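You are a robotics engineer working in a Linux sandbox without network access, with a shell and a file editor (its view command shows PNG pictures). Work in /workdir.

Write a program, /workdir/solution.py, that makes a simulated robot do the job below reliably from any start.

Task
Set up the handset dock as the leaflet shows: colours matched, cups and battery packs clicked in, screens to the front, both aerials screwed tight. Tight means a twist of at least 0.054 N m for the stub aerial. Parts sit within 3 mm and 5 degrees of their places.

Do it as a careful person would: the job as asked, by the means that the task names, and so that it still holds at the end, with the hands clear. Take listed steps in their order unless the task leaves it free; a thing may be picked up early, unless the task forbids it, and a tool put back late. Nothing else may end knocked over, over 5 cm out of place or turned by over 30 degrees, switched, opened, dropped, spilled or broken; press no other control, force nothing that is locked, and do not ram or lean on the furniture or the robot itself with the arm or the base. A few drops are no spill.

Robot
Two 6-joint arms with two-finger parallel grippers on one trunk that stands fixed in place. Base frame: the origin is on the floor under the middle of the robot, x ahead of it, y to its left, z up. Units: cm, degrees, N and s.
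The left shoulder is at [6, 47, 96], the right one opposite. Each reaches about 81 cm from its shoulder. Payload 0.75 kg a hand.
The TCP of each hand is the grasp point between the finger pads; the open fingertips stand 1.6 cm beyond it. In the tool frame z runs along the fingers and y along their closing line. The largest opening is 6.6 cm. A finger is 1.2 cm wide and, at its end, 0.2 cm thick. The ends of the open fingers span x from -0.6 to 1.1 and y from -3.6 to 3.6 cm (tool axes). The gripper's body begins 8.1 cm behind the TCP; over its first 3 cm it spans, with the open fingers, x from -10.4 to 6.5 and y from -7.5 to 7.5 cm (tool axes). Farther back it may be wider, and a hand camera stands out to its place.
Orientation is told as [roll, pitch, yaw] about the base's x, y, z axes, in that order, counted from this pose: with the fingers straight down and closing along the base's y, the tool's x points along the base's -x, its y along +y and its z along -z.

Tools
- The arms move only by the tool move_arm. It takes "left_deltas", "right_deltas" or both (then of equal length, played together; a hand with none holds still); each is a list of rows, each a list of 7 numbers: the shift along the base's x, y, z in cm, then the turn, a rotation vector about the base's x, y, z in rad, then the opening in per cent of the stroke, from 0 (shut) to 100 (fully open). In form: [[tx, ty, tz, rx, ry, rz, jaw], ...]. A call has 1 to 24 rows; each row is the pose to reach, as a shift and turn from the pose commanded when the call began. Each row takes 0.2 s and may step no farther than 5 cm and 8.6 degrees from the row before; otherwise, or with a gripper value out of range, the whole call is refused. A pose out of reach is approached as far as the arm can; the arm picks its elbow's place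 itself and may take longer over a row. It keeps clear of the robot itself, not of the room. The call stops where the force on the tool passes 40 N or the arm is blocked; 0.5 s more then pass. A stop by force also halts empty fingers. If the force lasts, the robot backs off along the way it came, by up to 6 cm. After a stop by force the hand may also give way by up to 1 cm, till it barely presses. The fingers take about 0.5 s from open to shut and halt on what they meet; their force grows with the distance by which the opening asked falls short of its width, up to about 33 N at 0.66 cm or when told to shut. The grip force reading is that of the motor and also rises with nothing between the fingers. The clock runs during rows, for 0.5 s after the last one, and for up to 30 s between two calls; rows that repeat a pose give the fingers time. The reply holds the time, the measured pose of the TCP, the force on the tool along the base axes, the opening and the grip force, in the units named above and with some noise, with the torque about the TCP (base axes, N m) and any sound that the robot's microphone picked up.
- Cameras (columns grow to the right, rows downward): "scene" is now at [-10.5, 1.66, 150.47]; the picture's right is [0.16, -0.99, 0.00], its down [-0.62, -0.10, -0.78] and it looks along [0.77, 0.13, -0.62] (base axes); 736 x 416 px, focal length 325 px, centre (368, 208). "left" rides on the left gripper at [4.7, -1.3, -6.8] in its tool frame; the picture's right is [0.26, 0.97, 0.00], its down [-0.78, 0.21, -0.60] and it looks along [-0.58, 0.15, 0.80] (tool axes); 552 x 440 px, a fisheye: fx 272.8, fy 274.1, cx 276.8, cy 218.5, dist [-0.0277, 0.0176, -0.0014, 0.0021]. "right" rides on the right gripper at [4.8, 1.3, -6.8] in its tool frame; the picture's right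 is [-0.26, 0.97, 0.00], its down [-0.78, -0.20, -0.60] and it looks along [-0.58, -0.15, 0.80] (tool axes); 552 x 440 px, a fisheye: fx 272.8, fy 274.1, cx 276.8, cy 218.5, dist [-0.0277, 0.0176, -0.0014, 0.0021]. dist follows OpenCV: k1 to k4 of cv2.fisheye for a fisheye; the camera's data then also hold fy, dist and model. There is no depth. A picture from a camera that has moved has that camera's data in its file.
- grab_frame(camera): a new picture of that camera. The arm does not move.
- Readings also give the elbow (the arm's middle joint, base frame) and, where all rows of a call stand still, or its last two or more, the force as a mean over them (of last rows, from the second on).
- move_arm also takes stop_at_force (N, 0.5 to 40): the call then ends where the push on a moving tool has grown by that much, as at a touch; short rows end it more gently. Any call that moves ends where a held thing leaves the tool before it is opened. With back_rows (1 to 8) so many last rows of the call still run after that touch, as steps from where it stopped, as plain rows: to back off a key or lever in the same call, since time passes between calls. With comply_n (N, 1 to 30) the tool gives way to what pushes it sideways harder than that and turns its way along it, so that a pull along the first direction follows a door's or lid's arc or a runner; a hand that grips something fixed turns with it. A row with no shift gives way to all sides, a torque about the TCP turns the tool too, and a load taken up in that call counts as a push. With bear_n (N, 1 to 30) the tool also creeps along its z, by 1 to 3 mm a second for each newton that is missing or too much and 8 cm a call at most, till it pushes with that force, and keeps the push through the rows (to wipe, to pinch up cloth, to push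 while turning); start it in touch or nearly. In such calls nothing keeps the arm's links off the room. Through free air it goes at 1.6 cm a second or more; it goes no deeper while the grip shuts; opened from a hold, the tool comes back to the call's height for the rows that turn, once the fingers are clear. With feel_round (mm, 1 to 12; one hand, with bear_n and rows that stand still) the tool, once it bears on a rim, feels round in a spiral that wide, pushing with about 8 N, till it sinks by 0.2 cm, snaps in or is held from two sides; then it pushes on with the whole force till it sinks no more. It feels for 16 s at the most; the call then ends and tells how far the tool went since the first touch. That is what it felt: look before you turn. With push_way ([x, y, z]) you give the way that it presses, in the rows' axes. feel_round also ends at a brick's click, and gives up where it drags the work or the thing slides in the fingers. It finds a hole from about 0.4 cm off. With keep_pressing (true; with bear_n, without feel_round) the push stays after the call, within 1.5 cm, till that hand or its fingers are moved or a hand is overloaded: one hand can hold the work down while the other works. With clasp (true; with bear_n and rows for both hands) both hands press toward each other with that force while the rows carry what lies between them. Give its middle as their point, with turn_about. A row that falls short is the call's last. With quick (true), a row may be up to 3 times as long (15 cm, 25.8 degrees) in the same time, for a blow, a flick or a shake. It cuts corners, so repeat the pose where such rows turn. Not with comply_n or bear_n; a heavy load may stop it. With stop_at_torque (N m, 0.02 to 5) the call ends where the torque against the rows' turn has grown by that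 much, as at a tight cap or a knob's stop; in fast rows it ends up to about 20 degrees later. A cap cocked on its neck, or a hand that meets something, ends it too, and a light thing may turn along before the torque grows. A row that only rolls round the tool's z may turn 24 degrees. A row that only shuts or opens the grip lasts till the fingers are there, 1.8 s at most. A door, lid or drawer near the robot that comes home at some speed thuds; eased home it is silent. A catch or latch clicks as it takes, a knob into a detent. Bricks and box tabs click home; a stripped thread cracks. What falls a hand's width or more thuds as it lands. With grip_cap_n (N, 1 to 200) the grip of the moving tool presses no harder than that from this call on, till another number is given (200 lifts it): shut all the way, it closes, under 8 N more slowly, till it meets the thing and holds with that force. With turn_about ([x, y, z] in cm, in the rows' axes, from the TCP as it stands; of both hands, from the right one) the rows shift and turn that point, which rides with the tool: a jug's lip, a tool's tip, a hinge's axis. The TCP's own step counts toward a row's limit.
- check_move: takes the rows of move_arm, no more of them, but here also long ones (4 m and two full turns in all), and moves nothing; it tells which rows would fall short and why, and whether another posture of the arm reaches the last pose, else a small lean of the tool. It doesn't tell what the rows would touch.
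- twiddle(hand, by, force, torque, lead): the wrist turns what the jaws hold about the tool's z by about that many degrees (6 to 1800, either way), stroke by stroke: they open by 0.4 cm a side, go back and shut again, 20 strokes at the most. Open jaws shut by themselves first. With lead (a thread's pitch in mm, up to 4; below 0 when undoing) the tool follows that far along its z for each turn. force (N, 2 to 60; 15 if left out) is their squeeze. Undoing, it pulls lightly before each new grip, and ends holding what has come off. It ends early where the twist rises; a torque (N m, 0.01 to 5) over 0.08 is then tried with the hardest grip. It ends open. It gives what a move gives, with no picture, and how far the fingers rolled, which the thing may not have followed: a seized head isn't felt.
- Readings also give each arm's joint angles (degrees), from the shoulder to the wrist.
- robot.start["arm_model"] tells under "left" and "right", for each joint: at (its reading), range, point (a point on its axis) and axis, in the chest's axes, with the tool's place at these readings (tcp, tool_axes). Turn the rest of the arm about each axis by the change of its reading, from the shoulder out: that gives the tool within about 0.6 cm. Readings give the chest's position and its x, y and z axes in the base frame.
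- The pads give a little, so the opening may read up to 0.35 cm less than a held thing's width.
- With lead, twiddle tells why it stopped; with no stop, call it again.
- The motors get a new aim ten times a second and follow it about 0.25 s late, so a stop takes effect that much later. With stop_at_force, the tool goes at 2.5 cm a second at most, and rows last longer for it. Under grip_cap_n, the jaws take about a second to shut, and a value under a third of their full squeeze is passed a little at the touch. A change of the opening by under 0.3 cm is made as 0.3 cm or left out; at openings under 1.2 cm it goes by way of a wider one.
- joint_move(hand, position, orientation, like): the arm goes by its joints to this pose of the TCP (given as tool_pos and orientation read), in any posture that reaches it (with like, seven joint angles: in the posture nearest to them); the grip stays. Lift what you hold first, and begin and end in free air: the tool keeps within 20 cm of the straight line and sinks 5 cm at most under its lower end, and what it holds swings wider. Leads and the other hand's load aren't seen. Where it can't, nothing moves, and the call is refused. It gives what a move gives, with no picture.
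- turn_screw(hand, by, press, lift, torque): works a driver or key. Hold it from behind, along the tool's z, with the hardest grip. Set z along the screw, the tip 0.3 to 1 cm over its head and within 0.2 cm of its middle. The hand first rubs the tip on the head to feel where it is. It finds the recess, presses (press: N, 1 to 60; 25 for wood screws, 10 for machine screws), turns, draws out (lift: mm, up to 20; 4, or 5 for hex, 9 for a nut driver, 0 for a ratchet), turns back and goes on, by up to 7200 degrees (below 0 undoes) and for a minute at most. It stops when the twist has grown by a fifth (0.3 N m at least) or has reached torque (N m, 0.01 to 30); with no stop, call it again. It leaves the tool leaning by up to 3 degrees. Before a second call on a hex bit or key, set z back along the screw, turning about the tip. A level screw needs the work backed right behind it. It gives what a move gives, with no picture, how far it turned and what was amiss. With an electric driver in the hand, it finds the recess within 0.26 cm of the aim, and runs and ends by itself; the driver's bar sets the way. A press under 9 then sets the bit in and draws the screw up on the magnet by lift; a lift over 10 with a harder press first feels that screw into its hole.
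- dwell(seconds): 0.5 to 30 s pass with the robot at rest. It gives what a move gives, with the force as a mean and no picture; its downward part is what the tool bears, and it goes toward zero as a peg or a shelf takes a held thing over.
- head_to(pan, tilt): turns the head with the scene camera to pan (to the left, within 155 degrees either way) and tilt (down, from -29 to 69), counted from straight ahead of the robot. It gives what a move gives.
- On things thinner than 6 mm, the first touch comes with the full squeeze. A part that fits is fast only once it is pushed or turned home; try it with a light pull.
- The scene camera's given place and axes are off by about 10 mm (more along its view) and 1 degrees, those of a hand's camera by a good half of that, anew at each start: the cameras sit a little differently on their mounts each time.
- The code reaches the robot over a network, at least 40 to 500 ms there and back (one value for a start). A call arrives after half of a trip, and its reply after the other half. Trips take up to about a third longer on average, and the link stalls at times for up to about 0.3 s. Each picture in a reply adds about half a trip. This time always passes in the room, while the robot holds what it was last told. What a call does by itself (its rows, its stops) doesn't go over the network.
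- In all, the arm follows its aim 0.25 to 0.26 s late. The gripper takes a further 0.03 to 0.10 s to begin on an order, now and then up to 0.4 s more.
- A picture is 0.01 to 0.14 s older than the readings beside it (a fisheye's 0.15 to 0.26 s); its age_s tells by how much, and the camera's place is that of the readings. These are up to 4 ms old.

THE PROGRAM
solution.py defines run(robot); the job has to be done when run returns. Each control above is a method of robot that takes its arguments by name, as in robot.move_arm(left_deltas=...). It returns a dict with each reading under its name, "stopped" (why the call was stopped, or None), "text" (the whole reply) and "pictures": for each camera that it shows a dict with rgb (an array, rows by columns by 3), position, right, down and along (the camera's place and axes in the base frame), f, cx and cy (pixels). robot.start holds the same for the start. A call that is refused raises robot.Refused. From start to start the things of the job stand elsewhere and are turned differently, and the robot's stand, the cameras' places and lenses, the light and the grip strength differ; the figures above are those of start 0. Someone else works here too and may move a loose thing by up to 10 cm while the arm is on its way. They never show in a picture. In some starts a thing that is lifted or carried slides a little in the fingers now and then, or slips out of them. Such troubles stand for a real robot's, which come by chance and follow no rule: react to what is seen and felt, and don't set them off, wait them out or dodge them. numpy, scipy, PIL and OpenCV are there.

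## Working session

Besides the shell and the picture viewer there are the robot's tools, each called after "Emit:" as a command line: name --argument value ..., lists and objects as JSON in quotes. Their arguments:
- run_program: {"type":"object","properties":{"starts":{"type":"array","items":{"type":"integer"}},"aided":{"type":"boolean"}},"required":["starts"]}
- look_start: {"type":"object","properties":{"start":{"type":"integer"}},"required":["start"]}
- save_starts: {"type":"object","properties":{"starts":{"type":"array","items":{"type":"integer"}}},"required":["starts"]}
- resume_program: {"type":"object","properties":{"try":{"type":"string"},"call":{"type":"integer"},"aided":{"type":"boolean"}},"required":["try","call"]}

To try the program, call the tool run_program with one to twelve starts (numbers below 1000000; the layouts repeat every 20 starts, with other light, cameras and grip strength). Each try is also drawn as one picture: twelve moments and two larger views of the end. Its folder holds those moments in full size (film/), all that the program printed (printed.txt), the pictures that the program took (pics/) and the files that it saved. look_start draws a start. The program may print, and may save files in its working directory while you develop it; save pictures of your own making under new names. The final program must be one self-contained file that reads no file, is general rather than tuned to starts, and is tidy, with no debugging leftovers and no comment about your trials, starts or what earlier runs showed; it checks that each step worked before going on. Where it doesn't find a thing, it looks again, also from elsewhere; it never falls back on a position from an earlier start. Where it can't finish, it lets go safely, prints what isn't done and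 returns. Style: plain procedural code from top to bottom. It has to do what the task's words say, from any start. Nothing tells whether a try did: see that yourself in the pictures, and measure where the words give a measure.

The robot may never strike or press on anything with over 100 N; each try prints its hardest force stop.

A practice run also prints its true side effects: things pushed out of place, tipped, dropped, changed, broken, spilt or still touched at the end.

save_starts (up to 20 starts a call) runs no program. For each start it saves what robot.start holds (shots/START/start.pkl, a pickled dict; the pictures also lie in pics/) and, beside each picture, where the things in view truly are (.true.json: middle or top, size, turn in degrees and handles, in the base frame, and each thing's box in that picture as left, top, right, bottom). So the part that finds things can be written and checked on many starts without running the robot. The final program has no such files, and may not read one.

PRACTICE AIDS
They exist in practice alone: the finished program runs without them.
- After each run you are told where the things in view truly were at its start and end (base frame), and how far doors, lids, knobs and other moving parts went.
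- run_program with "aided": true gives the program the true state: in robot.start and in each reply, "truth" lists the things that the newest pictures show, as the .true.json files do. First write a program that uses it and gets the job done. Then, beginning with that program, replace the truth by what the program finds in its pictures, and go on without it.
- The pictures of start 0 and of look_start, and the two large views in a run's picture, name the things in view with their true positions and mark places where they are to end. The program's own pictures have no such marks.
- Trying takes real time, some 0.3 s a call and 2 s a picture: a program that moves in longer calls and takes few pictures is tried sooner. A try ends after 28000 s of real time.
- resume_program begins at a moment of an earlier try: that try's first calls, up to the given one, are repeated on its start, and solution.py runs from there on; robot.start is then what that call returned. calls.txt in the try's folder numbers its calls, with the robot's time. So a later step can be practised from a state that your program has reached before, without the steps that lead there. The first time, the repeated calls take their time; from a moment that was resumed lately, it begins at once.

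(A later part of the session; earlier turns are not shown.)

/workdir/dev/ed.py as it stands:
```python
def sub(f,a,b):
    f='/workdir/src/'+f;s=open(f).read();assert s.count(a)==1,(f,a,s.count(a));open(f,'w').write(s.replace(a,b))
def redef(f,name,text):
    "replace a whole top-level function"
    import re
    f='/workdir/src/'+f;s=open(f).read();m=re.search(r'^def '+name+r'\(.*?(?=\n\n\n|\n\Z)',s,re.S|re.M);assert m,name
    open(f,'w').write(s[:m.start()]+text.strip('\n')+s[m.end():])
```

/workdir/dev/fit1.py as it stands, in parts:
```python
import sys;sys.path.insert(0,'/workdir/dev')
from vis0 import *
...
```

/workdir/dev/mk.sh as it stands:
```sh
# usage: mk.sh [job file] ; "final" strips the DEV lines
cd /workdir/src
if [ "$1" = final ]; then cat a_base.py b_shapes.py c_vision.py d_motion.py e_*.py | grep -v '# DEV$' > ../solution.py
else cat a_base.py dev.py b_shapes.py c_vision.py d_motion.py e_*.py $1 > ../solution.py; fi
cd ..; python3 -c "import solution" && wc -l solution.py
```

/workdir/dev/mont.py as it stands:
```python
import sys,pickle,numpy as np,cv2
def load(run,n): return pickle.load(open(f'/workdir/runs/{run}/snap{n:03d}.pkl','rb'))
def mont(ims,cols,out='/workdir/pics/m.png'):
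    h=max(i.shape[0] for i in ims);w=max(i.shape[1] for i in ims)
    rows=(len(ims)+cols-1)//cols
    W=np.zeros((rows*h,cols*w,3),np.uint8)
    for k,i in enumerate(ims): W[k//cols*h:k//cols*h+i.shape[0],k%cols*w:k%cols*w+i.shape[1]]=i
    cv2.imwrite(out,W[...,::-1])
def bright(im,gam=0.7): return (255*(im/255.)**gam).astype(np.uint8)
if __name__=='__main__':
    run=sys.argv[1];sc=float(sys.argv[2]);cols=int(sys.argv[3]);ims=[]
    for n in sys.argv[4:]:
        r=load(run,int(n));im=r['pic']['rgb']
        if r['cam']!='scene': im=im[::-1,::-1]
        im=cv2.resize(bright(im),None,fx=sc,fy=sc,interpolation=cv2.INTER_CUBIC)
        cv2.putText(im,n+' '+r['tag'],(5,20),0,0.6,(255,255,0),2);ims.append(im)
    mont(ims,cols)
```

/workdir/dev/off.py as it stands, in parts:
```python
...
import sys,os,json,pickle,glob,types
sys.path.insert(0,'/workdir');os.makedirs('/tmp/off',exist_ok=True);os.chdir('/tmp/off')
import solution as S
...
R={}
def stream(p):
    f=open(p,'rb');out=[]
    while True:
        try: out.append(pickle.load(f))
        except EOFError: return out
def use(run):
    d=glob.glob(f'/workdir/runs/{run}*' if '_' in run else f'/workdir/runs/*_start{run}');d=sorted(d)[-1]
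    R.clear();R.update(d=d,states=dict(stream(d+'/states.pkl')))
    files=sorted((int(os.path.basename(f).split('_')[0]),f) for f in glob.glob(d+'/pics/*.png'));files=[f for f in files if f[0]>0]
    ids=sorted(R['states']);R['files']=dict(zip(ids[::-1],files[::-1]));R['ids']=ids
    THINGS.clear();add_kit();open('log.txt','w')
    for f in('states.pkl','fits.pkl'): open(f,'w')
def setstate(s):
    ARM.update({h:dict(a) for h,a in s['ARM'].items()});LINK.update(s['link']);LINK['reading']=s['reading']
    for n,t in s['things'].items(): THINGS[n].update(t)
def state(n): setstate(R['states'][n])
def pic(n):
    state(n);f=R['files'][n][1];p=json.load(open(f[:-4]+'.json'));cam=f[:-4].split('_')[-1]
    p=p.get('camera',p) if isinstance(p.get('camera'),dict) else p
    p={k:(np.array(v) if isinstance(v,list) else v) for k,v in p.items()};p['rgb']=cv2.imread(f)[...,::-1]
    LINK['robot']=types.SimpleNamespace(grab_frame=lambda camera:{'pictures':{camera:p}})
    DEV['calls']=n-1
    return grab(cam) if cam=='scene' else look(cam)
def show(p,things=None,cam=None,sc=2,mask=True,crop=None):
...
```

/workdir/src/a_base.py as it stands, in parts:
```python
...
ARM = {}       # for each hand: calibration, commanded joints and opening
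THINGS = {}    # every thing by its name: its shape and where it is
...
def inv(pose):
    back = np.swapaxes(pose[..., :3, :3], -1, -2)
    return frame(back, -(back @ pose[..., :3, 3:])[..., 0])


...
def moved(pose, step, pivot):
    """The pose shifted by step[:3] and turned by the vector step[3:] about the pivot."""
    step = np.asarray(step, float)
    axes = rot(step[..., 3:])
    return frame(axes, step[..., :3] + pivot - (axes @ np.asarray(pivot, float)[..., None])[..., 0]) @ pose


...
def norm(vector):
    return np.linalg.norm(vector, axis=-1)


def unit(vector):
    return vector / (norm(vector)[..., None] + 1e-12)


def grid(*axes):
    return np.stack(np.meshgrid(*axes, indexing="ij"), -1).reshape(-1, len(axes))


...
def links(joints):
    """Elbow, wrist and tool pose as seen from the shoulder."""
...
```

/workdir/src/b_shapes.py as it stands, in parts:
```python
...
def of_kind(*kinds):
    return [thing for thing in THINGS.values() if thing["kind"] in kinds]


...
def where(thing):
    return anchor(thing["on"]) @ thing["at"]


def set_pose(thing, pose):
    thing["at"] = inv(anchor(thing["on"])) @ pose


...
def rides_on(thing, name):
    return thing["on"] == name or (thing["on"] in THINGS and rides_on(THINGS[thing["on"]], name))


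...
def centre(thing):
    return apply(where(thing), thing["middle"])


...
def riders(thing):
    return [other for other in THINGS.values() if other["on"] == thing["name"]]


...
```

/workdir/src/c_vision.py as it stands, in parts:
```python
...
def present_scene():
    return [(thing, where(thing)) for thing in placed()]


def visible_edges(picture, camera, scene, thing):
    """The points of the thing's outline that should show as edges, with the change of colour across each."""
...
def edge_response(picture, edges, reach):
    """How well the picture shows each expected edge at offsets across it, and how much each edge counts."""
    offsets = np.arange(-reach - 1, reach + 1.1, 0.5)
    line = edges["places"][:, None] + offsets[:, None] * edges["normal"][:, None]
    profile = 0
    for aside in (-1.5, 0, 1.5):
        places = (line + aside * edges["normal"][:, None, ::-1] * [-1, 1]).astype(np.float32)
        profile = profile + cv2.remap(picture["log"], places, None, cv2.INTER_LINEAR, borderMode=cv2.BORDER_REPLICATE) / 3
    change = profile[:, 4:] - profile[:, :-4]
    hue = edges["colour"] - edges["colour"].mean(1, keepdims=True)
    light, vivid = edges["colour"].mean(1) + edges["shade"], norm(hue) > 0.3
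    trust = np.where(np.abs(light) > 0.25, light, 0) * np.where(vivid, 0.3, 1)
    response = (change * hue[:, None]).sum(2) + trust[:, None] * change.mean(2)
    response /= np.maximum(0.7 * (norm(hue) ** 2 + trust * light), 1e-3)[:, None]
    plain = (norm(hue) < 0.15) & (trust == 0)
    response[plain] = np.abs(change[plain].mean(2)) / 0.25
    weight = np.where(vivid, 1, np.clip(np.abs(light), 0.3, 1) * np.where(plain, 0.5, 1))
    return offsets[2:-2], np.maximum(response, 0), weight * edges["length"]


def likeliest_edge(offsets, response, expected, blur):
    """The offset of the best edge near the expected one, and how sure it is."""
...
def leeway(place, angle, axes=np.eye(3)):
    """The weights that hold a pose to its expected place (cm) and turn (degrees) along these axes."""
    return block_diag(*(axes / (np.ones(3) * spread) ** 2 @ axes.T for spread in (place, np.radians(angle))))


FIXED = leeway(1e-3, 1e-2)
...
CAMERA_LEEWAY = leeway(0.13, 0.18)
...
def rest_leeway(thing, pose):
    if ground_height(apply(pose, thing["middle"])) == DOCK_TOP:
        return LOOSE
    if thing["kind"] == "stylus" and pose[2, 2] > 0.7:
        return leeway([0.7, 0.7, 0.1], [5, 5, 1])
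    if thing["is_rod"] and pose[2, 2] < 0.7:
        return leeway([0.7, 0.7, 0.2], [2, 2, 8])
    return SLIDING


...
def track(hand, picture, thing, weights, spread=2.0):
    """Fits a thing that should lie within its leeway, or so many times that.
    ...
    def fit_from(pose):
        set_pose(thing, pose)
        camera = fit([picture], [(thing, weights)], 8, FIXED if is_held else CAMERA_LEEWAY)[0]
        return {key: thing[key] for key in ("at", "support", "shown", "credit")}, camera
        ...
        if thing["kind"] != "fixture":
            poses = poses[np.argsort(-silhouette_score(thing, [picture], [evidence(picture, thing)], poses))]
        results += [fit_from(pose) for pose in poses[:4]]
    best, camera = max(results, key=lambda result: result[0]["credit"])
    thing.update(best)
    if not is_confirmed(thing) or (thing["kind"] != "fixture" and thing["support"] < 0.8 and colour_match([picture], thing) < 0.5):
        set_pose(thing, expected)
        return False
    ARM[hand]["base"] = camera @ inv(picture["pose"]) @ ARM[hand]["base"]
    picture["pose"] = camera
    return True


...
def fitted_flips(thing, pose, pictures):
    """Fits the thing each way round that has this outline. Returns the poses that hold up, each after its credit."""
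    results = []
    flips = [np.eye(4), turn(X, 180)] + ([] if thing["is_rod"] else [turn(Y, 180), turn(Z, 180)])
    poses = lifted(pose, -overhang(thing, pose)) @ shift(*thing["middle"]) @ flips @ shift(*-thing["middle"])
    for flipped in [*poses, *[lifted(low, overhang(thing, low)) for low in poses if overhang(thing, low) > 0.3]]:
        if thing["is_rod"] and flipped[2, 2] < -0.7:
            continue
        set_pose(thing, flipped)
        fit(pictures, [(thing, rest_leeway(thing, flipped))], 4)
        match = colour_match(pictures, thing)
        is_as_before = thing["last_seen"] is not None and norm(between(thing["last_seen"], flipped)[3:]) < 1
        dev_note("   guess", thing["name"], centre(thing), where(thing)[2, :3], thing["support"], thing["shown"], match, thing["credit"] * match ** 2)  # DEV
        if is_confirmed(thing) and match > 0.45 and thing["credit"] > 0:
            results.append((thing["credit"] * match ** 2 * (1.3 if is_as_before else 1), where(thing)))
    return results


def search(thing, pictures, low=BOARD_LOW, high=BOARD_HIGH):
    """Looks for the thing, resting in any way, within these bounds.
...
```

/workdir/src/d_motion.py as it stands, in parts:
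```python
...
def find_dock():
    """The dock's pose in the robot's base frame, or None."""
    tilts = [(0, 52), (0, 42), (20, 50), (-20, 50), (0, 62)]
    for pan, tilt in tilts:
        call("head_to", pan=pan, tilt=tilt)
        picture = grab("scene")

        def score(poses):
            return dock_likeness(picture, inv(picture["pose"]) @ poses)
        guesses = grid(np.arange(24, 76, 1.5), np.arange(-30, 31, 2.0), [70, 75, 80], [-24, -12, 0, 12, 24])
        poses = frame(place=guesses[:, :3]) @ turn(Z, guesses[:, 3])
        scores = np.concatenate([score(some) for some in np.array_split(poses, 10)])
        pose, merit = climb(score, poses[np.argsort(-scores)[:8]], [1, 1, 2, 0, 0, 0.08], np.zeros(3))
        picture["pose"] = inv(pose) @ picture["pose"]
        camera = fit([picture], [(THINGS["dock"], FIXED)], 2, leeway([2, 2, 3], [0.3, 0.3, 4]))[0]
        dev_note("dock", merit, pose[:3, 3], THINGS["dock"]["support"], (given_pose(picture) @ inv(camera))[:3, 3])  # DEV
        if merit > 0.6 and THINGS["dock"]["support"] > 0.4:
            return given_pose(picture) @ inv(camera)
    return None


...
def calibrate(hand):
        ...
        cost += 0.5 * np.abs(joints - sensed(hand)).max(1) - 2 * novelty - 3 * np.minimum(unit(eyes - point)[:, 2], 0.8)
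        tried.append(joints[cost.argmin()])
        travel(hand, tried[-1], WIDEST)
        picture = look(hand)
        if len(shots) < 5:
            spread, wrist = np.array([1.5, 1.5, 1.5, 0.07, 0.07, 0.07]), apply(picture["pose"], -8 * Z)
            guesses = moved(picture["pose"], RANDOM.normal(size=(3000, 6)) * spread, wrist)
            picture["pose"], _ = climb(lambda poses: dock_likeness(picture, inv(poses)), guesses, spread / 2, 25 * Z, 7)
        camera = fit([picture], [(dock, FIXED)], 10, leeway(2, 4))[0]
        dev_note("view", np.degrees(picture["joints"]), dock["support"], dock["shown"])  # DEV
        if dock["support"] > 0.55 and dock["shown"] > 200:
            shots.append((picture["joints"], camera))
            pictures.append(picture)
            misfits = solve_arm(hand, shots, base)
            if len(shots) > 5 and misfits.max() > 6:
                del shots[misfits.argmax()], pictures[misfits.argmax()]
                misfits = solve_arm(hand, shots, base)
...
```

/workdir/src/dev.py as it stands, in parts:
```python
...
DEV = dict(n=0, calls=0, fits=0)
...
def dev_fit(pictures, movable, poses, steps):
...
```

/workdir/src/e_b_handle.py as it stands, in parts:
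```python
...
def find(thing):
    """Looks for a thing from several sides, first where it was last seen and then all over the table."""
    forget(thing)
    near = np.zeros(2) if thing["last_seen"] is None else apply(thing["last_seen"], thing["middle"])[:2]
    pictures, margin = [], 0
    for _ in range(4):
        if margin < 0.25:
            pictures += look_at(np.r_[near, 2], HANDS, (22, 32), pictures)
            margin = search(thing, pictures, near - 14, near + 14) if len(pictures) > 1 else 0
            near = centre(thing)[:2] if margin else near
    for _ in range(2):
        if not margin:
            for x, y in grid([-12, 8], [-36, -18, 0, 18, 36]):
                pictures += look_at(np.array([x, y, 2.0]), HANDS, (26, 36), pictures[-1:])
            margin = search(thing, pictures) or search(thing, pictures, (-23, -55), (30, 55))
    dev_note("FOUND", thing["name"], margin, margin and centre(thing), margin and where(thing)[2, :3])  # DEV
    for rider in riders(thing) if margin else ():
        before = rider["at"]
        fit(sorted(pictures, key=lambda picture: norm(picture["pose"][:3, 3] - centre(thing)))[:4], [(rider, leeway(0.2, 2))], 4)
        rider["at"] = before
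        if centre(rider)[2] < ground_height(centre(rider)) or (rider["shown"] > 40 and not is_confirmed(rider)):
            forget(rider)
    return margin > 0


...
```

```bash
cd /workdir && cat > /tmp/e1.py <<'EOF'
import sys; sys.path.insert(0,'/workdir/dev')
from ed import *
redef('c_vision.py','fit','''
def fit(pictures, thing, weights, blur, camera_weights=CAMERA_LEEWAY):
    """Moves the thing, within its leeway, till its edges and those of what is clicked to it lie on those of the pictures.

    It gets "shown", how many of its edges between two colours were looked for, "support", the share of them
    that was found, and a "credit" for all edges found less those missed.
    Returns the cameras' poses, which give way a little too.
    """
    members = [thing] + [rider for rider in riders(thing) if rider["kind"] == "cup"]
    poses = np.array([where(thing)] + [picture["pose"] for picture in pictures])
    pivots = np.vstack([centre(thing), poses[1:, :3, 3]])
    prior = block_diag(weights, *[camera_weights] * len(pictures))
    steps, cameras = np.zeros((len(poses), 6)), poses[1:]
    thing.update(support=0, shown=0, credit=0)
    for width in np.r_[np.geomspace(blur, 1, 1 + int(np.ceil(np.log(blur) / 0.6))), 1]:
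        scene, found = present_scene(), []
        for k, j in grid(np.arange(len(pictures)), np.arange(len(members))):
            edges = visible_edges(pictures[k], cameras[k], scene, members[j])
            if len(edges["points"]):
                slopes = np.zeros((len(edges["points"]), len(poses), 6))
                for index, sign in ((0, 1), (k + 1, -1)):
                    slopes[:, index] = sign * np.c_[edges["rate"], np.cross(edges["points"] - pivots[index], edges["rate"])]
                offsets, response, weight = edge_response(pictures[k], edges, int(2 * width + 2))
                found.append((slopes.reshape(len(weight), -1), response, weight,
                              norm(edges["rate"]), norm(edges["colour"]) > 0.05, edges["length"]))
        if not found:
            break
        slopes, response, weight, scale, painted, length = (np.concatenate(column) for column in zip(*found))
        change = np.zeros(steps.size)
        for _ in range(3):
            target, sure = likeliest_edge(offsets, response, slopes @ change, width)
            weighted = slopes.T * weight * sure / (2 * width) ** 2
            change = np.linalg.solve(weighted @ slopes + prior, weighted @ target - prior @ steps.ravel())
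        steps += change.reshape(-1, 6)
        met = (response * (np.abs(offsets - (slopes @ change)[:, None]) < np.maximum(0.8, 0.05 * scale)[:, None])).max(1) > 0.4
        count = weight ** 2 * painted
        thing.update(shown=count.sum(), support=count @ met / (count.sum() + 3),
                     credit=count @ (met - 0.45) + (0.9 * length * ~painted) @ (met - 0.3))
        fitted, *cameras = moved(poses, steps, pivots)
        set_pose(thing, fitted)
    dev_fit(pictures, [(thing, weights)], poses, steps)  # DEV
    return cameras
''')
sub('c_vision.py','fit([picture], [(thing, weights)], 8,','fit([picture], thing, weights, 8,')
sub('c_vision.py','fit(pictures, [(thing, rest_leeway(thing, flipped))], 4)','fit(pictures, thing, rest_leeway(thing, flipped), 4)')
sub('d_motion.py','fit([picture], [(THINGS["dock"], FIXED)], 2,','fit([picture], THINGS["dock"], FIXED, 2,')
sub('d_motion.py','fit([picture], [(dock, FIXED)], 10,','fit([picture], dock, FIXED, 10,')
sub('e_b_handle.py','[(rider, leeway(0.2, 2))], 4)','rider, leeway(0.2, 2), 4)')
sub('c_vision.py','FIXED if is_held else CAMERA_LEEWAY','FIXED if is_held or "pinned" in picture else CAMERA_LEEWAY')
sub('c_vision.py','''    ARM[hand]["base"] = camera @ inv(picture["pose"]) @ ARM[hand]["base"]
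    picture["pose"] = camera
''','''    if not is_held:
        ARM[hand]["base"] = camera @ inv(links(picture["joints"] + ARM[hand]["offset"])[2] @ ARM[hand]["mount"])
        picture.update(pose=camera, pinned=True)
''')
EOF
python3 /tmp/e1.py && sh dev/mk.sh
cat > dev/rep.py <<'EOF'
"""replay the tracks of a batch with the present code: python3 rep.py RUN kinds [every]"""
import re,collections
from off import *
def cases(run,kinds,every=1):
    use(run);L=open(R['d']+'/log.txt').read().split('\n');seen=collections.OrderedDict()
    for a,b in zip(L,L[1:]):
        m=re.match(r'\[(\d+) .* fit (\d+) \[(\d+)\] \| (.*?) (\d\.\d\d) (\d+) ',a)
        if m and 'TRUTH' in b and any(k in m[4] for k in kinds):
            c=np.array(re.search(r'\[([^\]]*?)\] mine-true',b)[1].split(),float)
            seen.setdefault((int(m[3]),m[4]),(int(m[2]),c,b.split('tilt')[-1]))
    out=list(seen.items())[::every]
    R['fits']={f['n']:f for f in stream(R['d']+'/fits.pkl') if f['n'] in {v[0] for _,v in out}}
    for (n,name),(k,c,tilt) in out:
        f=R['fits'][k];hand=f['pics'][0][0][1];B=f['state']['ARM'][hand]['base'][:3,:3]
        if abs(B@B.T-np.eye(3)).max()>1e-5: continue
        def load():
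            p=pic(n);p['pose']=f['pics'][0][1];setstate(f['state']);set_pose(THINGS[name],f['poses'][0]);return p
        yield n,name,k,c,hand,f['prior'][0],load,tilt
if __name__=='__main__':
    G=collections.defaultdict(list)
    for run in sorted(glob.glob(f'/workdir/runs/{sys.argv[1]}*')):
        run=os.path.basename(run)
        for n,name,k,c,hand,w,load,tilt in cases(run,sys.argv[2].split(','),int(sys.argv[3]) if len(sys.argv)>3 else 1):
            p=load();t=THINGS[name];held=rides_on(t,hand);e0=norm(centre(t)-c);r=track(hand,p,t,w,3.5 if held else 2);e=norm(centre(t)-c)
            key=t['kind']+(' held' if held else ' on' if t['on'] else '');G[key].append((t['support'],e,r is True))
            if r is False or e>0.35: print(run[4:],n,f'f{k}',name,'held' if held else t['on'],r,f"{t['support']:.2f}/{t['shown']:.0f} e0 {e0:.2f} e {e:.2f}",tilt)
    for k in sorted(G):
        a=np.array(G[k]);print(k,len(a),'ok',int(a[:,2].sum()),'sup',np.percentile(a[:,0],[0,2,10,50]).round(2),'err',np.percentile(a[:,1],[50,90,98,100]).round(2))
EOF
cd dev && time python3 rep.py 022 dock 3
```

```text
2084 solution.py
start21 934 f469 dock None False 0.32/67 e0 0.51 e 0.51  0
start21 991 f485 dock None True 0.76/235 e0 0.80 e 0.46  0
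start21 1020 f495 dock None True 0.74/254 e0 1.00 e 0.82  0
start22 148 f105 dock None False 0.38/117 e0 0.05 e 0.05  0
start22 348 f161 dock None True 0.65/60 e0 0.06 e 0.37  0
start22 778 f388 dock None True 0.61/263 e0 0.39 e 0.39  0
start22 793 f406 dock None True 0.62/263 e0 0.62 e 0.64  0
start22 1015 f629 dock None True 0.66/280 e0 0.36 e 0.41  0
start22 1221 f790 dock None True 0.53/341 e0 0.47 e 0.46  0
start25 183 f134 dock None False 0.42/128 e0 0.20 e 0.20  0
start25 755 f366 dock None True 0.69/196 e0 0.40 e 0.40  0
start25 832 f408 dock None True 0.50/309 e0 0.26 e 0.37  0
start25 867 f444 dock None True 0.62/260 e0 0.53 e 0.44  0
start25 882 f462 dock None True 0.53/291 e0 0.45 e 0.49  0
start25 1361 f735 dock None False 0.21/222 e0 0.89 e 0.89  2
start25 1382 f752 dock None True 0.80/95 e0 0.42 e 0.38  0
start25 1403 f762 dock None False 0.45/178 e0 0.57 e 0.57  0
start25 1421 f780 dock None True 0.69/236 e0 0.60 e 0.74  0
start33 849 f436 dock None False 0.02/204 e0 2.91 e 2.91  0
start33 866 f454 dock None False 0.05/188 e0 2.91 e 2.91  0
start33 881 f472 dock None False 0.03/228 e0 2.91 e 2.91  0
start33 896 f490 dock None False 0.13/189 e0 2.91 e 2.91  0
start33 910 f515 dock None False 0.01/233 e0 2.91 e 2.91  0
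start33 925 f545 dock None False 0.03/194 e0 2.91 e 2.91  0
start33 957 f576 dock None False 0.01/131 e0 2.91 e 2.91  0
start33 973 f594 dock None False 0.12/139 e0 2.91 e 2.91  0
start33 986 f612 dock None False 0.06/106 e0 2.91 e 2.91  0
start33 1000 f630 dock None False 0.09/147 e0 2.91 e 2.91  0
start33 1015 f648 dock None False 0.01/116 e0 2.91 e 2.91  0
start33 1031 f666 dock None False 0.07/141 e0 2.91 e 2.91  0
start33 1046 f684 dock None False 0.01/115 e0 2.91 e 2.91  0
start33 1136 f759 dock None False 0.07/189 e0 2.91 e 2.91  0
start33 1149 f776 dock None False 0.01/217 e0 2.91 e 2.91  0
start33 1164 f806 dock None False 0.00/202 e0 2.91 e 2.91  0
start33 1179 f836 dock None False 0.05/277 e0 2.91 e 2.91  0
start33 1194 f866 dock None False 0.02/243 e0 2.91 e 2.91  0
start33 1209 f896 dock None False 0.03/260 e0 2.91 e 2.91  0
start33 1225 f926 dock None False 0.00/222 e0 2.91 e 2.91  0
start33 1240 f956 dock None False 0.01/142 e0 2.91 e 2.91  0
start33 1255 f986 dock None False 0.02/299 e0 2.91 e 2.91  0
start33 1270 f1016 dock None False 0.02/246 e0 2.91 e 2.91  0
start33 1285 f1046 dock None False 0.01/225 e0 2.91 e 2.91  0
start33 1302 f1076 dock None False 0.02/274 e0 2.91 e 2.91  0
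start33 1317 f1106 dock None False 0.01/302 e0 2.91 e 2.91  0
start33 1332 f1136 dock None False 0.02/260 e0 2.91 e 2.91  0
start33 1347 f1166 dock None False 0.00/248 e0 2.91 e 2.91  0
start33 1362 f1196 dock None False 0.01/275 e0 2.91 e 2.91  0
fixture 132 ok 98 sup [0.   0.01 0.02 0.72] err [0.18 2.91 2.91 2.91]
real	3m29.163s
user	3m39.766s
sys	0m10.899s
```

```bash
cd /workdir/dev && (time python3 rep.py 022 stylus > /tmp/r1.txt 2>&1 &) ; sed -i 's#/tmp/off#/tmp/off%d"%os.getpid()+"#g; s#.\/tmp\/off%d"%os.getpid()+".#"/tmp/off%d"%os.getpid()#g' off.py; head -4 off.py; time python3 rep.py 022 handset 2 > /tmp/r2.txt 2>&1; cat /tmp/r1.txt /tmp/r2.txt
```

```text
"""offline access to a run: from off import *; use(run); pic(n)"""
import sys,os,json,pickle,glob,types
sys.path.insert(0,'/workdir');os.makedirs("/tmp/off%d"%os.getpid(),exist_ok=True);os.chdir("/tmp/off%d"%os.getpid())
import solution as S
start21 504 f199 green stylus held False 0.25/60 e0 0.13 e 0.13  1
start21 517 f206 green stylus None False 0.11/23 e0 2.48 e 2.48  5
start21 531 f212 green stylus None False 0.14/62 e0 2.34 e 2.34  5
start21 535 f217 green stylus None True 0.80/26 e0 0.91 e 0.68  5
start21 539 f222 green stylus None True 0.76/72 e0 0.73 e 0.53  5
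start21 545 f223 green stylus held False 0.49/64 e0 0.61 e 0.61  8
start21 555 f231 green stylus None False 0.41/56 e0 2.52 e 2.52  5
start21 559 f236 green stylus None True 0.82/19 e0 1.38 e 1.25  5
start21 563 f237 green stylus None True 0.80/85 e0 1.25 e 0.81  5
start21 567 f242 green stylus None True 0.82/19 e0 0.31 e 0.43  5
start21 577 f244 green stylus held False 0.43/62 e0 0.23 e 0.23  4
start21 580 f250 green stylus held True 0.62/63 e0 0.80 e 0.79  5
start21 590 f256 green stylus held True 0.64/70 e0 1.00 e 0.85  2
start21 603 f262 green stylus held True 0.62/63 e0 0.89 e 0.82  2
start21 616 f269 green stylus dock False 0.48/86 e0 0.28 e 0.28  5
start21 646 f281 blue stylus dock True 0.97/86 e0 0.31 e 0.42  4
start22 510 f217 green stylus held False 0.35/35 e0 0.05 e 0.05  2
start22 518 f223 green stylus None False 0.41/19 e0 2.55 e 2.55  5
start22 536 f231 green stylus None True 0.58/82 e0 2.39 e 0.71  5
start22 550 f238 green stylus None False 0.45/46 e0 2.38 e 2.38  5
start22 554 f243 green stylus None True 0.52/92 e0 2.39 e 1.83  5
start22 558 f248 green stylus None True 0.66/90 e0 2.28 e 0.37  5
start22 567 f253 green stylus None True 0.57/73 e0 2.11 e 0.63  6
start22 571 f258 green stylus None True 0.73/64 e0 1.02 e 0.87  6
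start22 576 f263 green stylus None True 0.73/86 e0 0.87 e 0.39  6
start22 582 f268 green stylus held True 0.67/61 e0 0.59 e 0.50  3
start22 585 f274 green stylus held True 0.79/49 e0 0.56 e 0.61  2
start22 596 f276 green stylus held True 0.76/67 e0 0.75 e 0.65  3
start22 607 f278 green stylus held True 0.79/53 e0 0.70 e 0.60  4
start22 622 f290 blue stylus None True 0.88/22 e0 0.42 e 0.54  12
start22 654 f310 yellow stylus None True 0.58/64 e0 0.44 e 0.43  12
start22 658 f315 yellow stylus None True 0.89/87 e0 0.98 e 0.75  12
start22 664 f316 yellow stylus None True 0.76/89 e0 0.75 e 0.52  12
start22 673 f317 yellow stylus held True 0.92/42 e0 0.40 e 0.44  4
start22 677 f319 yellow stylus held True 0.94/44 e0 0.32 e 0.37  1
start22 689 f322 yellow stylus dock True 0.97/90 e0 0.16 e 0.39  4
start25 542 f242 green stylus None True 0.95/90 e0 0.31 e 0.40  12
start25 559 f250 green stylus held True 0.58/56 e0 0.79 e 0.78  2
start25 583 f268 blue stylus None True 0.74/87 e0 0.07 e 0.55  12
start25 590 f273 blue stylus held True 0.89/25 e0 0.41 e 0.41  7
start25 595 f275 blue stylus held True 0.91/31 e0 0.28 e 0.48  5
start25 604 f281 blue stylus held True 0.90/38 e0 0.36 e 0.64  4
start25 621 f289 yellow stylus None True 0.97/88 e0 0.58 e 0.49  12
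start33 532 f205 green stylus held True 0.61/46 e0 0.18 e 0.83  1
start33 548 f218 green stylus dock True 0.54/91 e0 0.35 e 0.57  6
stylus 45 ok 40 sup [0.11 0.14 0.48 0.88] err [0.37 2.13 2.52 2.55]
stylus held 32 ok 27 sup [0.25 0.31 0.5  0.76] err [0.34 0.79 0.84 0.85]
stylus on 12 ok 11 sup [0.48 0.5  0.55 0.88] err [0.28 0.42 0.54 0.57]
handset 72 ok 72 sup [0.54 0.56 0.73 0.92] err [0.1  0.19 0.23 0.28]
handset held 33 ok 33 sup [0.65 0.7  0.82 0.91] err [0.14 0.2  0.26 0.33]
handset on 18 ok 18 sup [0.72 0.75 0.79 0.94] err [0.09 0.14 0.15 0.15]
real	0m25.495s
user	0m14.339s
sys	0m0.500s

real	0m36.688s
user	0m24.129s
sys	0m0.482s
```

```bash
cd /workdir/dev && cat > /tmp/v1.py <<'EOF'
import sys;sys.path.insert(0,'/workdir/dev')
from rep import *
ims=[]
for run,ks in (('022_start21',(199,250,269)),('022_start22',(217,315)),('022_start25',(250,281)),('022_start33',(205,))):
    for n,name,k,c,hand,w,load,tilt in cases(run,['stylus']):
        if k in ks:
            p=load();t=THINGS[name];held=rides_on(t,hand);e0=centre(t)-c;r=track(hand,p,t,w,3.5 if held else 2)
            print(run,k,r,t['support'],e0,centre(t)-c,'axis',where(t)[:3,2],tilt,'view',unit(centre(t)-p['pose'][:3,3]))
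            ims.append(show(p,[t],None,2,crop=340))
mont(ims,4)
EOF
python3 /tmp/v1.py
```

```text
022_start21 199 False 0.25075692328632637 [-0.1   0.05  0.07] [-0.1   0.05  0.07] axis [ 0. -0.  1.]  1 view [ 0.64 -0.1  -0.76]
022_start21 250 True 0.6183823368295973 [ 0.76 -0.02 -0.26] [ 0.73  0.01 -0.28] axis [-0.01 -0.    1.  ]  5 view [ 0.77 -0.06 -0.64]
022_start21 269 False 0.49411764705882355 [ 0.22  0.17 -0.  ] [ 0.22  0.17 -0.  ] axis [-0.  0.  1.]  5 view [ 0.58 -0.03 -0.82]
022_start22 217 False 0.34861488641629584 [ 0.02 -0.01  0.05] [ 0.02 -0.01  0.05] axis [ 0. -0.  1.]  2 view [ 0.61 -0.14 -0.78]
022_start22 315 True 0.8888888888888888 [-0.3   0.8   0.47] [-0.38  0.49  0.42] axis [0.23 0.09 0.97]  12 view [ 0.3  -0.42 -0.85]
022_start25 250 True 0.5961538461538461 [ 0.74  0.24 -0.07] [ 0.68  0.17 -0.73] axis [-0.02 -0.03  1.  ]  2 view [ 0.85  0.16 -0.5 ]
022_start25 281 True 0.6341463414634146 [-0.12  0.17 -0.3 ] [-0.11  0.21 -0.3 ] axis [0.01 0.01 1.  ]  4 view [ 0.93  0.37 -0.01]
022_start33 205 True 0.6904761904761905 [-0.17  0.07  0.  ] [-0.19  0.14 -0.43] axis [-0.14  0.02  0.99]  1 view [ 0.81 -0.17 -0.56]
```

View /workdir/pics/m.png

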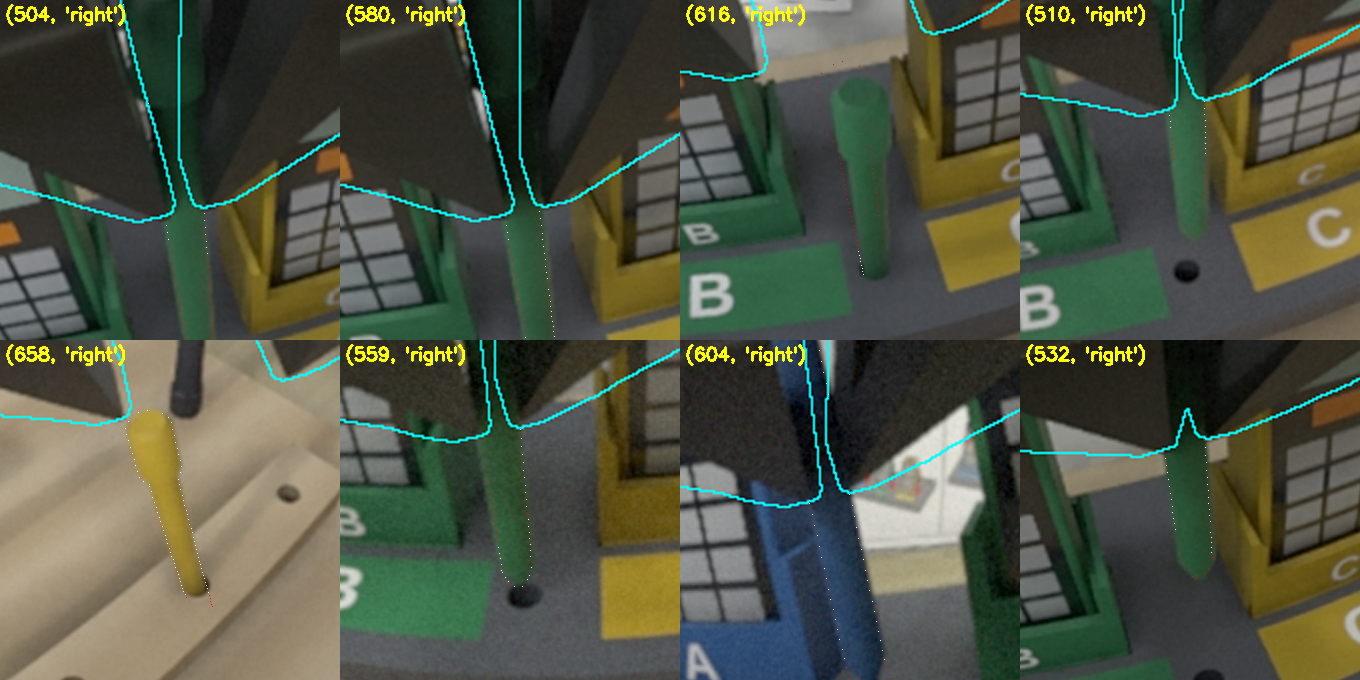

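```bash
cd /workdir/dev && cat > /tmp/v1.py <<'EOF'
import sys;sys.path.insert(0,'/workdir/dev')
from rep import *
for run in ('022_start21','022_start22','022_start25','022_start33'):
    last=None
    for n,name,k,c,hand,w,load,tilt in cases(run,['stylus']):
        p=load();t=THINGS[name];held=rides_on(t,hand);e0=centre(t)-c;a0=np.degrees(np.arccos(where(t)[2,2]));r=track(hand,p,t,w,3.5 if held else 2)
        if name[0]=='g' and run[-2:] in('21','22') and k>220: continue
        print(run[-2:],n,name[0],'H' if held else str(t['on'])[0],str(r)[0],f"{t['support']:.2f}/{t['shown']:.0f}",e0.round(1),(centre(t)-c).round(1),f"tilt {a0:.0f} {np.degrees(np.arccos(where(t)[2,2])):.0f}",tilt,'view',unit(centre(t)-p['pose'][:3,3]).round(1),c.round(1) if name!=last else '');last=name
EOF
python3 /tmp/v1.py | sed 's/  */ /g; s/\[ /[/g; s/ \]/]/g'
```

```text
21 492 g N T 0.90/26 [-0.2 -0.3 0.1] [-0.1 0. -0.2] tilt 3 13 12 view [0.2 -0.4 -0.9] [-10. -24.5 5.3]
21 497 g N T 0.91/89 [0.2 -0.1 0.1] [0. 0.1 0.1] tilt 11 12 12 view [0.2 -0.7 -0.7] 
21 504 g H F 0.25/60 [-0.1 0.1 0.1] [-0.1 0.1 0.1] tilt 0 0 1 view [0.6 -0.1 -0.8] 
21 517 g N F 0.11/23 [-0.2 0.3 2.5] [-0.2 0.3 2.5] tilt 4 4 5 view [0.5 -0.1 -0.9] 
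21 531 g N F 0.14/62 [-0.2 0.1 2.3] [-0.2 0.1 2.3] tilt 4 4 5 view [0.5 0. -0.9] 
21 535 g N T 0.80/26 [-0.3 0.1 0.9] [0.1 0.1 0.7] tilt 10 14 5 view [0.6 0.1 -0.8] 
21 619 b N T 0.92/90 [-0.2 -0.4 0.1] [0.1 0.1 0.1] tilt 3 8 12 view [-0.1 0.5 -0.9] [-10. -35.5 5.3]
21 624 b N T 0.90/91 [0.1 0.1 0.1] [0. 0.1 0.1] tilt 8 10 12 view [-0.2 0.6 -0.8] 
21 632 b H T 0.80/62 [0. 0. -0.] [-0.1 0. -0.] tilt 0 1 3 view [0.6 -0.1 -0.8] 
21 635 b H T 0.91/62 [-0.1 0. 0.] [-0.1 0. 0.] tilt 1 1 1 view [0.7 -0.1 -0.7] 
21 646 b d T 0.97/86 [-0.3 0.1 -0.] [-0.2 0.1 0.3] tilt 0 1 4 view [0.5 -0.1 -0.9] 
21 649 y N T 0.88/89 [-0.3 -0.4 0.1] [0. 0.1 0.1] tilt 3 7 12 view [-0. 0.5 -0.9] [-10. -30. 5.3]
21 654 y N T 0.93/83 [0. 0.1 0.1] [0.1 0.1 0.1] tilt 7 10 12 view [-0.1 0.6 -0.8] 
21 660 y H N 0.68/13 [-0. 0. 0.1] [-0. 0. 0.1] tilt 0 0 3 view [0.1 0.7 -0.8] 
21 663 y H T 0.72/26 [-0. 0.1 0.1] [0. -0. 0.] tilt 0 2 3 view [0.1 0.6 -0.8] 
21 675 y d T 0.64/22 [-0.1 -0. 0.] [-0. -0. 0.1] tilt 0 0 0 view [0.1 0.5 -0.9] 
22 499 g N T 0.94/87 [-0.3 -0.2 0.1] [0.2 0. 0.1] tilt 3 10 11 view [0.4 -0.2 -0.9] [-10. -24.5 5.3]
22 504 g N T 0.95/76 [0.2 0. 0.1] [0.2 -0. 0.1] tilt 10 11 11 view [0.5 -0.4 -0.8] 
22 510 g H F 0.35/35 [0. -0. 0.] [0. -0. 0.] tilt 0 0 2 view [0.6 -0.1 -0.8] 
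22 622 b N T 0.88/22 [-0.2 -0.3 0.1] [0.2 -0.4 0.2] tilt 3 18 12 view [-0.1 -0.6 -0.8] [-10. -35.5 5.3]
22 627 b N T 0.73/88 [0.2 0.2 -0.2] [0.2 0.1 -0.] tilt 10 10 12 view [-0.2 -0.8 -0.5] 
22 635 b H T 0.74/63 [0.2 0.1 -0.1] [0.1 0.1 -0.2] tilt 1 1 2 view [0.8 0.1 -0.6] 
22 638 b H T 0.91/64 [0.1 0.1 -0.1] [0.1 0.1 -0.] tilt 0 1 1 view [0.8 0.1 -0.6] 
22 651 b d T 0.96/71 [-0.2 0.3 -0.] [-0.1 0.2 0.2] tilt 0 4 6 view [0.6 0. -0.8] 
22 654 y N T 0.58/64 [-0.2 -0.3 0.1] [-0.1 0.4 0.] tilt 3 19 12 view [0. -0.4 -0.9] [-10. -30. 5.3]
22 658 y N T 0.89/87 [-0.3 0.8 0.5] [-0.4 0.5 0.4] tilt 14 14 12 view [0.3 -0.4 -0.9] 
22 664 y N T 0.76/89 [-0.4 0.5 0.4] [-0. 0.3 0.4] tilt 14 12 12 view [0.5 -0.7 -0.6] 
22 673 y H T 0.92/42 [-0.2 0.1 0.3] [-0.1 0.1 0.4] tilt 0 3 4 view [0.9 -0.1 -0.5] 
22 677 y H T 0.94/44 [-0.1 0.1 0.3] [-0.1 0.1 0.4] tilt 0 1 1 view [0.8 -0.1 -0.5] 
22 689 y d T 0.97/90 [-0.2 0. -0.] [-0.1 0.1 0.3] tilt 0 1 4 view [0.6 -0.1 -0.8] 
25 542 g N T 0.95/90 [-0.2 -0.3 0.1] [0.4 0.1 0.1] tilt 2 11 12 view [0.5 -0.2 -0.8] [-10. -24.5 5.3]
25 548 g N T 0.95/90 [0.4 0.1 0.1] [0.2 0.1 0.1] tilt 11 12 12 view [0.7 -0.5 -0.5] 
25 554 g H T 0.62/58 [0.1 0.1 0.] [0.1 0.1 0.] tilt 0 0 0 view [0.9 0.1 -0.5] 
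25 559 g H T 0.58/56 [0.7 0.2 -0.1] [0.7 0.2 -0.1] tilt 0 0 2 view [0.9 0.2 -0.4] 
25 571 g d T 0.73/60 [0.2 0. -0.] [0.1 0.2 -0.2] tilt 0 3 4 view [0.6 0.2 -0.8] 
25 574 b N T 0.94/53 [-0.3 -0.4 0.1] [0. 0.1 0.1] tilt 3 18 12 view [0. 0.8 -0.7] [-10. -35.5 5.3]
25 578 b N T 0.82/89 [0. 0.2 0.1] [-0. 0. 0.1] tilt 25 24 12 view [0.2 0.6 -0.8] 
25 583 b N T 0.74/87 [-0. 0. 0.1] [0.2 0.5 0.] tilt 24 9 12 view [0.3 0.9 -0.4] 
25 590 b H T 0.89/25 [-0.2 0.1 -0.4] [-0.1 0.2 -0.3] tilt 1 2 7 view [0.9 0.4 0.] 
25 595 b H T 0.91/31 [-0. 0.2 -0.2] [0.4 0.3 -0.1] tilt 0 5 5 view [0.9 0.4 -0.] 
25 604 b H T 0.90/38 [-0.1 0.2 -0.3] [0.4 0.4 -0.4] tilt 0 8 4 view [0.9 0.4 -0.] 
25 618 b d T 0.87/42 [0.1 0.3 -0.] [0. 0.3 -0.1] tilt 0 0 4 view [0.8 0.3 -0.6] 
25 621 y N T 0.97/88 [-0.2 -0.5 0.1] [0.5 0. 0.1] tilt 3 10 12 view [0.6 -0.2 -0.8] [-10. -29.9 5.3]
25 627 y N T 0.96/90 [0.5 0. 0.1] [0.2 0.1 0.2] tilt 10 12 12 view [0.8 -0.4 -0.5] 
25 633 y H T 0.93/56 [0.1 0.1 0.1] [0.2 0.2 0.2] tilt 0 1 0 view [0.9 0.1 -0.5] 
25 636 y H T 0.95/56 [0.1 0.2 0.] [0.1 0.2 0.] tilt 0 0 1 view [0.9 0.1 -0.5] 
25 647 y d T 0.90/67 [-0.3 -0.1 -0.] [-0.2 0.1 0.2] tilt 0 4 5 view [0.6 0.1 -0.8] 
33 520 g N T 0.91/93 [-0.3 -0.3 0.1] [0.1 0.1 0.1] tilt 3 11 11 view [0.3 -0.4 -0.9] [-10. -24.6 5.3]
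33 526 g N T 0.89/85 [0.1 0.1 0.1] [-0. 0.2 0.1] tilt 11 11 11 view [0.4 -0.7 -0.6] 
33 532 g H T 0.61/46 [-0.2 0.1 0.] [0.4 0.1 -0.7] tilt 0 1 1 view [0.8 -0.2 -0.5] 
33 536 g H T 0.56/42 [-0.3 0.2 0.1] [-0.3 0.2 0.1] tilt 0 1 4 view [0.8 -0.2 -0.6] 
33 548 g d T 0.54/91 [-0.2 0.3 0.] [0.1 -0. 0.6] tilt 0 6 6 view [0.5 -0.1 -0.9] 
33 551 b N T 0.97/91 [-0.2 -0.4 0.1] [0.1 0.2 0.2] tilt 3 8 11 view [0. 0.6 -0.8] [-10. -35.6 5.3]
33 556 b N T 0.89/92 [0.1 0.2 0.2] [0.1 0. 0.1] tilt 8 10 11 view [-0.1 0.7 -0.7] 
33 565 b H T 0.77/58 [-0. 0. 0.1] [-0. 0. 0.1] tilt 1 1 2 view [0.7 0.1 -0.7] 
33 569 b H T 0.92/58 [-0.1 0.1 0.1] [-0.1 0.1 0.1] tilt 0 0 2 view [0.8 0. -0.7] 
33 579 b d T 0.88/66 [-0.2 0. -0.] [-0.1 0.1 0.2] tilt 0 1 4 view [0.6 0. -0.8] 
33 582 y N T 0.88/88 [-0.3 -0.4 0.1] [0.1 -0. 0.1] tilt 3 11 11 view [0.2 -0.5 -0.9] [-10. -30. 5.3]
33 588 y N T 0.90/64 [0.8 -0. 0.] [0. 0.2 0.] tilt 11 6 9 view [0.2 -0.8 -0.5] 
33 593 y N T 0.96/75 [0. 0.2 0.] [-0. 0.1 0.] tilt 6 7 9 view [-0.2 0.5 -0.9] 
33 598 y N T 0.94/88 [-0. 0.1 0.] [0.1 -0.1 0.1] tilt 7 8 9 view [-0.3 0.7 -0.7] 
33 605 y H T 0.93/41 [-0.1 0. 0.1] [-0.1 0. 0.2] tilt 0 1 1 view [0.8 -0.4 -0.5] 
33 608 y H T 0.93/41 [-0.1 0.1 0.2] [-0.1 0.1 0.2] tilt 1 0 1 view [0.8 -0.4 -0.5] 
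33 621 y d T 0.96/69 [-0.2 0.1 0.] [-0.1 0. 0.3] tilt 0 2 4 view [0.5 -0.3 -0.8] 
```

```bash
cd /workdir/dev && ls; cat > /tmp/e1.py <<'EOF'
import sys; sys.path.insert(0,'/workdir/dev')
from ed import *
sub('c_vision.py','offsets = np.arange(-reach - 1, reach + 1.1, 0.5)','offsets = np.arange(-reach - 2, reach + 2.1, 0.5)')
sub('c_vision.py','''    change = profile[:, 4:] - profile[:, :-4]
''','''    change, broad_change = profile[:, 6:-2] - profile[:, 2:-6], profile[:, 8:] - profile[:, :-8]
''')
sub('c_vision.py','response = (change * hue[:, None])','response = (broad_change * hue[:, None])')
sub('c_vision.py','return offsets[2:-2],','return offsets[4:-4],')
sub('c_vision.py','return leeway([0.7, 0.7, 0.1], [5, 5, 1])','return leeway([0.7, 0.7, 0.1], [12, 12, 1])')
EOF
python3 /tmp/e1.py; sh mk.sh; (python3 rep.py 022 stylus > /tmp/r1.txt 2>&1 &) ; python3 rep.py 022 handset 2 > /tmp/r2.txt 2>&1; tail -3 /tmp/r1.txt; grep -E "False" /tmp/r1.txt; cat /tmp/r2.txt; grep -A15 "survey" ../runs/022_start21/log.txt | head -20; grep -c . ../runs/022_start21/log.txt; grep -E "view|arm " ../runs/022_start21/log.txt | tail -3
```

```text
arm0.py
base.py
crop.py
crops.py
cupgrasp.py
dry.py
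dry2.py
dry3.py
e1.py
e2.py
e3.py
e4.py
ed.py
fit1.py
flips.py
kin.py
l.sh
lg.sh
lib1.py
mk.sh
mont.py
off.py
plot.py
rep.py
sag.py
servo.py
servo2.py
servo3.py
shapefit.py
shapes0.py
srch.py
step.py
step2.py
stiff.py
stiff2.py
stops.py
strokes.py
sup.py
tru.py
vis0.py
vis1.py
x1.py
x2.py
x3.py
x4.py
x5.py
z.py
2084 solution.py
stylus 45 ok 42 sup [0.39 0.45 0.79 0.94] err [0.32 1.78 2.49 2.52]
stylus held 32 ok 31 sup [0.73 0.79 0.89 0.93] err [0.32 0.73 0.88 0.95]
stylus on 12 ok 12 sup [0.86 0.86 0.88 0.96] err [0.29 0.37 0.44 0.46]
start21 517 f206 green stylus None False 0.39/40 e0 2.48 e 2.48  5
start21 531 f212 green stylus None False 0.46/74 e0 2.34 e 2.34  5
start21 555 f231 green stylus None False 0.83/15 e0 2.52 e 2.52  5
handset 72 ok 72 sup [0.52 0.64 0.87 0.96] err [0.1  0.19 0.23 0.27]
handset held 33 ok 33 sup [0.85 0.87 0.9  0.97] err [0.14 0.19 0.25 0.34]
handset on 18 ok 18 sup [0.84 0.85 0.87 0.97] err [0.1  0.15 0.18 0.18]
[68 159s cpu35] survey 
   blue handset 0.69 [ 2.56 30.49  1.33] 
   green handset 0.66 [ 2.59 38.98  1.33] 
   yellow handset 0.46 [ 2.6  22.    1.34] 
   blue cup 0.44 [  6.65 -35.06   2.1 ] 
   green cup 0.50 [  6.66 -24.48   2.1 ] 
   yellow cup 0.42 [ -1.93 -30.52   2.1 ] 
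   blue stylus 1.00 [-10.24 -35.91   5.44] 
   green stylus 1.00 [-10.24 -24.83   5.41] 
   yellow stylus 1.00 [-10.26 -30.38   5.43] 
   pack 1 0.56 [-12.    25.01   0.91] 
   pack 2 0.47 [-11.99  16.98   0.91] 
   pack 3 0.42 [-11.98   8.98   0.91] 
   aerial 1 1.00 [ -2.96 -38.53   4.61] 
   aerial 2 1.00 [ -2.95 -22.45   4.6 ]
[68 159s cpu35] DONE finding the dock and its parts
1463
[487 889s cpu50]   !! move_arm None ['heard: snap']
[1030 1850s cpu87]   !! move_arm stopped in row 3 (left hand): the arm was blocked (hand on something outside); the commanded pose is now the measured one ['stopped in row 3 (left hand): the arm was blocked (hand on something outside); the commanded pose is now the measured one']
[1084 1924s cpu90]   !! move_arm None ['heard: pop']
```

```bash
cd /workdir/dev && cat > surv.py <<'EOF'
"""replay the survey's search of runs"""
import re
from off import *
for run in sys.argv[1:]:
    use(run);L=open(R['d']+'/log.txt').read()
    views=[int(x) for x in re.findall(r'^\[(\d+) \S+ \S+\] view',L,re.M)];end=int(re.search(r'^\[(\d+) \S+ \S+\] survey',L,re.M)[1])
    ids=[i for i in R['ids'] if views[0]<i<=end and i not in views]
    old={m[0]:(float(m[1]),np.array(m[2].split(),float)) for m in re.findall(r'^   (\w+ \w+) (\d\.\d\d) \[(.*?)\]',L,re.M)}
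    ps=[pic(i) for i in ids];state(ids[-1])
    out=[]
    for kind in ("handset", "cup", "stylus", "pack", "aerial"):
        for t in of_kind(kind):
            m=search(t,ps);o=[v for k,v in old.items() if (k==t['name'] or kind in('pack','aerial') and kind in k)]
            d=min([norm(centre(t)-v[1]) for v in o],default=-1) if m else -1
            out.append(f"{t['name'][0]}{kind[0]} {m:.2f}/{old.get(t['name'],[0])[0]:.2f} d{d:.1f}"+(f" t{np.degrees(np.arccos(where(t)[2,2])):.0f}" if kind=='stylus' and m else ''))
    print(run,len(ids),' | '.join(out))
EOF
(python3 surv.py 022_start20 022_start21 022_start22 > /tmp/r1.txt 2>&1 &); python3 surv.py 022_start25 022_start31 022_start33; sleep 5; cat /tmp/r1.txt
```

```text
022_start25 8 bh 0.60/0.65 d0.0 | gh 0.55/0.61 d0.0 | yh 0.49/0.47 d0.0 | bc 0.34/0.48 d0.0 | gc 0.31/0.45 d0.0 | yc 0.55/0.59 d0.0 | bs 0.00/1.00 d-1.0 | gs 1.00/1.00 d0.3 t5 | ys 1.00/1.00 d0.0 t3 | pp 0.57/0.65 d0.0 | pp 0.38/0.32 d0.0 | pp 0.40/0.30 d0.1 | aa 1.00/1.00 d0.0 | aa 1.00/1.00 d0.0
022_start31 8 bh 0.51/0.66 d0.0 | gh 0.52/0.55 d0.0 | yh 0.43/0.42 d0.0 | bc 0.39/0.45 d0.0 | gc 0.45/0.51 d0.0 | yc 0.33/0.38 d0.0 | bs 1.00/1.00 d0.0 t3 | gs 1.00/1.00 d0.0 t3 | ys 1.00/1.00 d0.0 t3 | pp 0.46/0.43 d0.0 | pp 0.42/0.35 d0.0 | pp 0.43/0.34 d0.0 | aa 1.00/1.00 d0.0 | aa 1.00/1.00 d0.0
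022_start33 8 bh 0.57/0.68 d0.0 | gh 0.53/0.53 d0.0 | yh 0.47/0.45 d0.0 | bc 0.48/0.49 d0.0 | gc 0.42/0.49 d0.0 | yc 0.54/0.53 d0.0 | bs 1.00/1.00 d0.0 t3 | gs 1.00/1.00 d0.0 t3 | ys 1.00/1.00 d0.0 t3 | pp 0.30/0.26 d0.0 | pp 0.51/0.50 d0.0 | pp 0.36/0.37 d0.0 | aa 1.00/1.00 d0.0 | aa 1.00/1.00 d0.0
022_start20 8 bh 0.54/0.67 d0.0 | gh 0.50/0.57 d0.0 | yh 0.42/0.40 d0.0 | bc 0.30/0.37 d0.0 | gc 0.34/0.44 d0.0 | yc 0.41/0.35 d0.0 | bs 1.00/1.00 d0.1 t3 | gs 1.00/1.00 d0.0 t3 | ys 1.00/1.00 d0.0 t3 | pp 0.46/0.41 d0.0 | pp 0.39/0.35 d0.0 | pp 0.29/0.20 d0.0 | aa 1.00/1.00 d0.0 | aa 1.00/1.00 d0.0
022_start21 8 bh 0.59/0.69 d0.0 | gh 0.64/0.66 d0.0 | yh 0.46/0.46 d0.0 | bc 0.40/0.44 d0.0 | gc 0.46/0.50 d0.0 | yc 0.35/0.42 d0.0 | bs 1.00/1.00 d0.0 t3 | gs 1.00/1.00 d0.1 t3 | ys 1.00/1.00 d0.0 t4 | pp 0.54/0.56 d0.0 | pp 0.45/0.47 d0.0 | pp 0.41/0.42 d0.0 | aa 1.00/1.00 d0.0 | aa 1.00/1.00 d0.0
022_start22 8 bh 0.58/0.69 d0.0 | gh 0.55/0.64 d0.0 | yh 0.53/0.49 d0.0 | bc 0.38/0.42 d0.0 | gc 0.50/0.53 d0.0 | yc 0.35/0.46 d0.0 | bs 1.00/1.00 d0.1 t3 | gs 1.00/1.00 d0.1 t6 | ys 1.00/1.00 d0.0 t3 | pp 0.60/0.58 d0.0 | pp 0.54/0.52 d0.0 | pp 0.51/0.48 d0.0 | aa 1.00/1.00 d0.0 | aa 1.00/1.00 d0.0
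```

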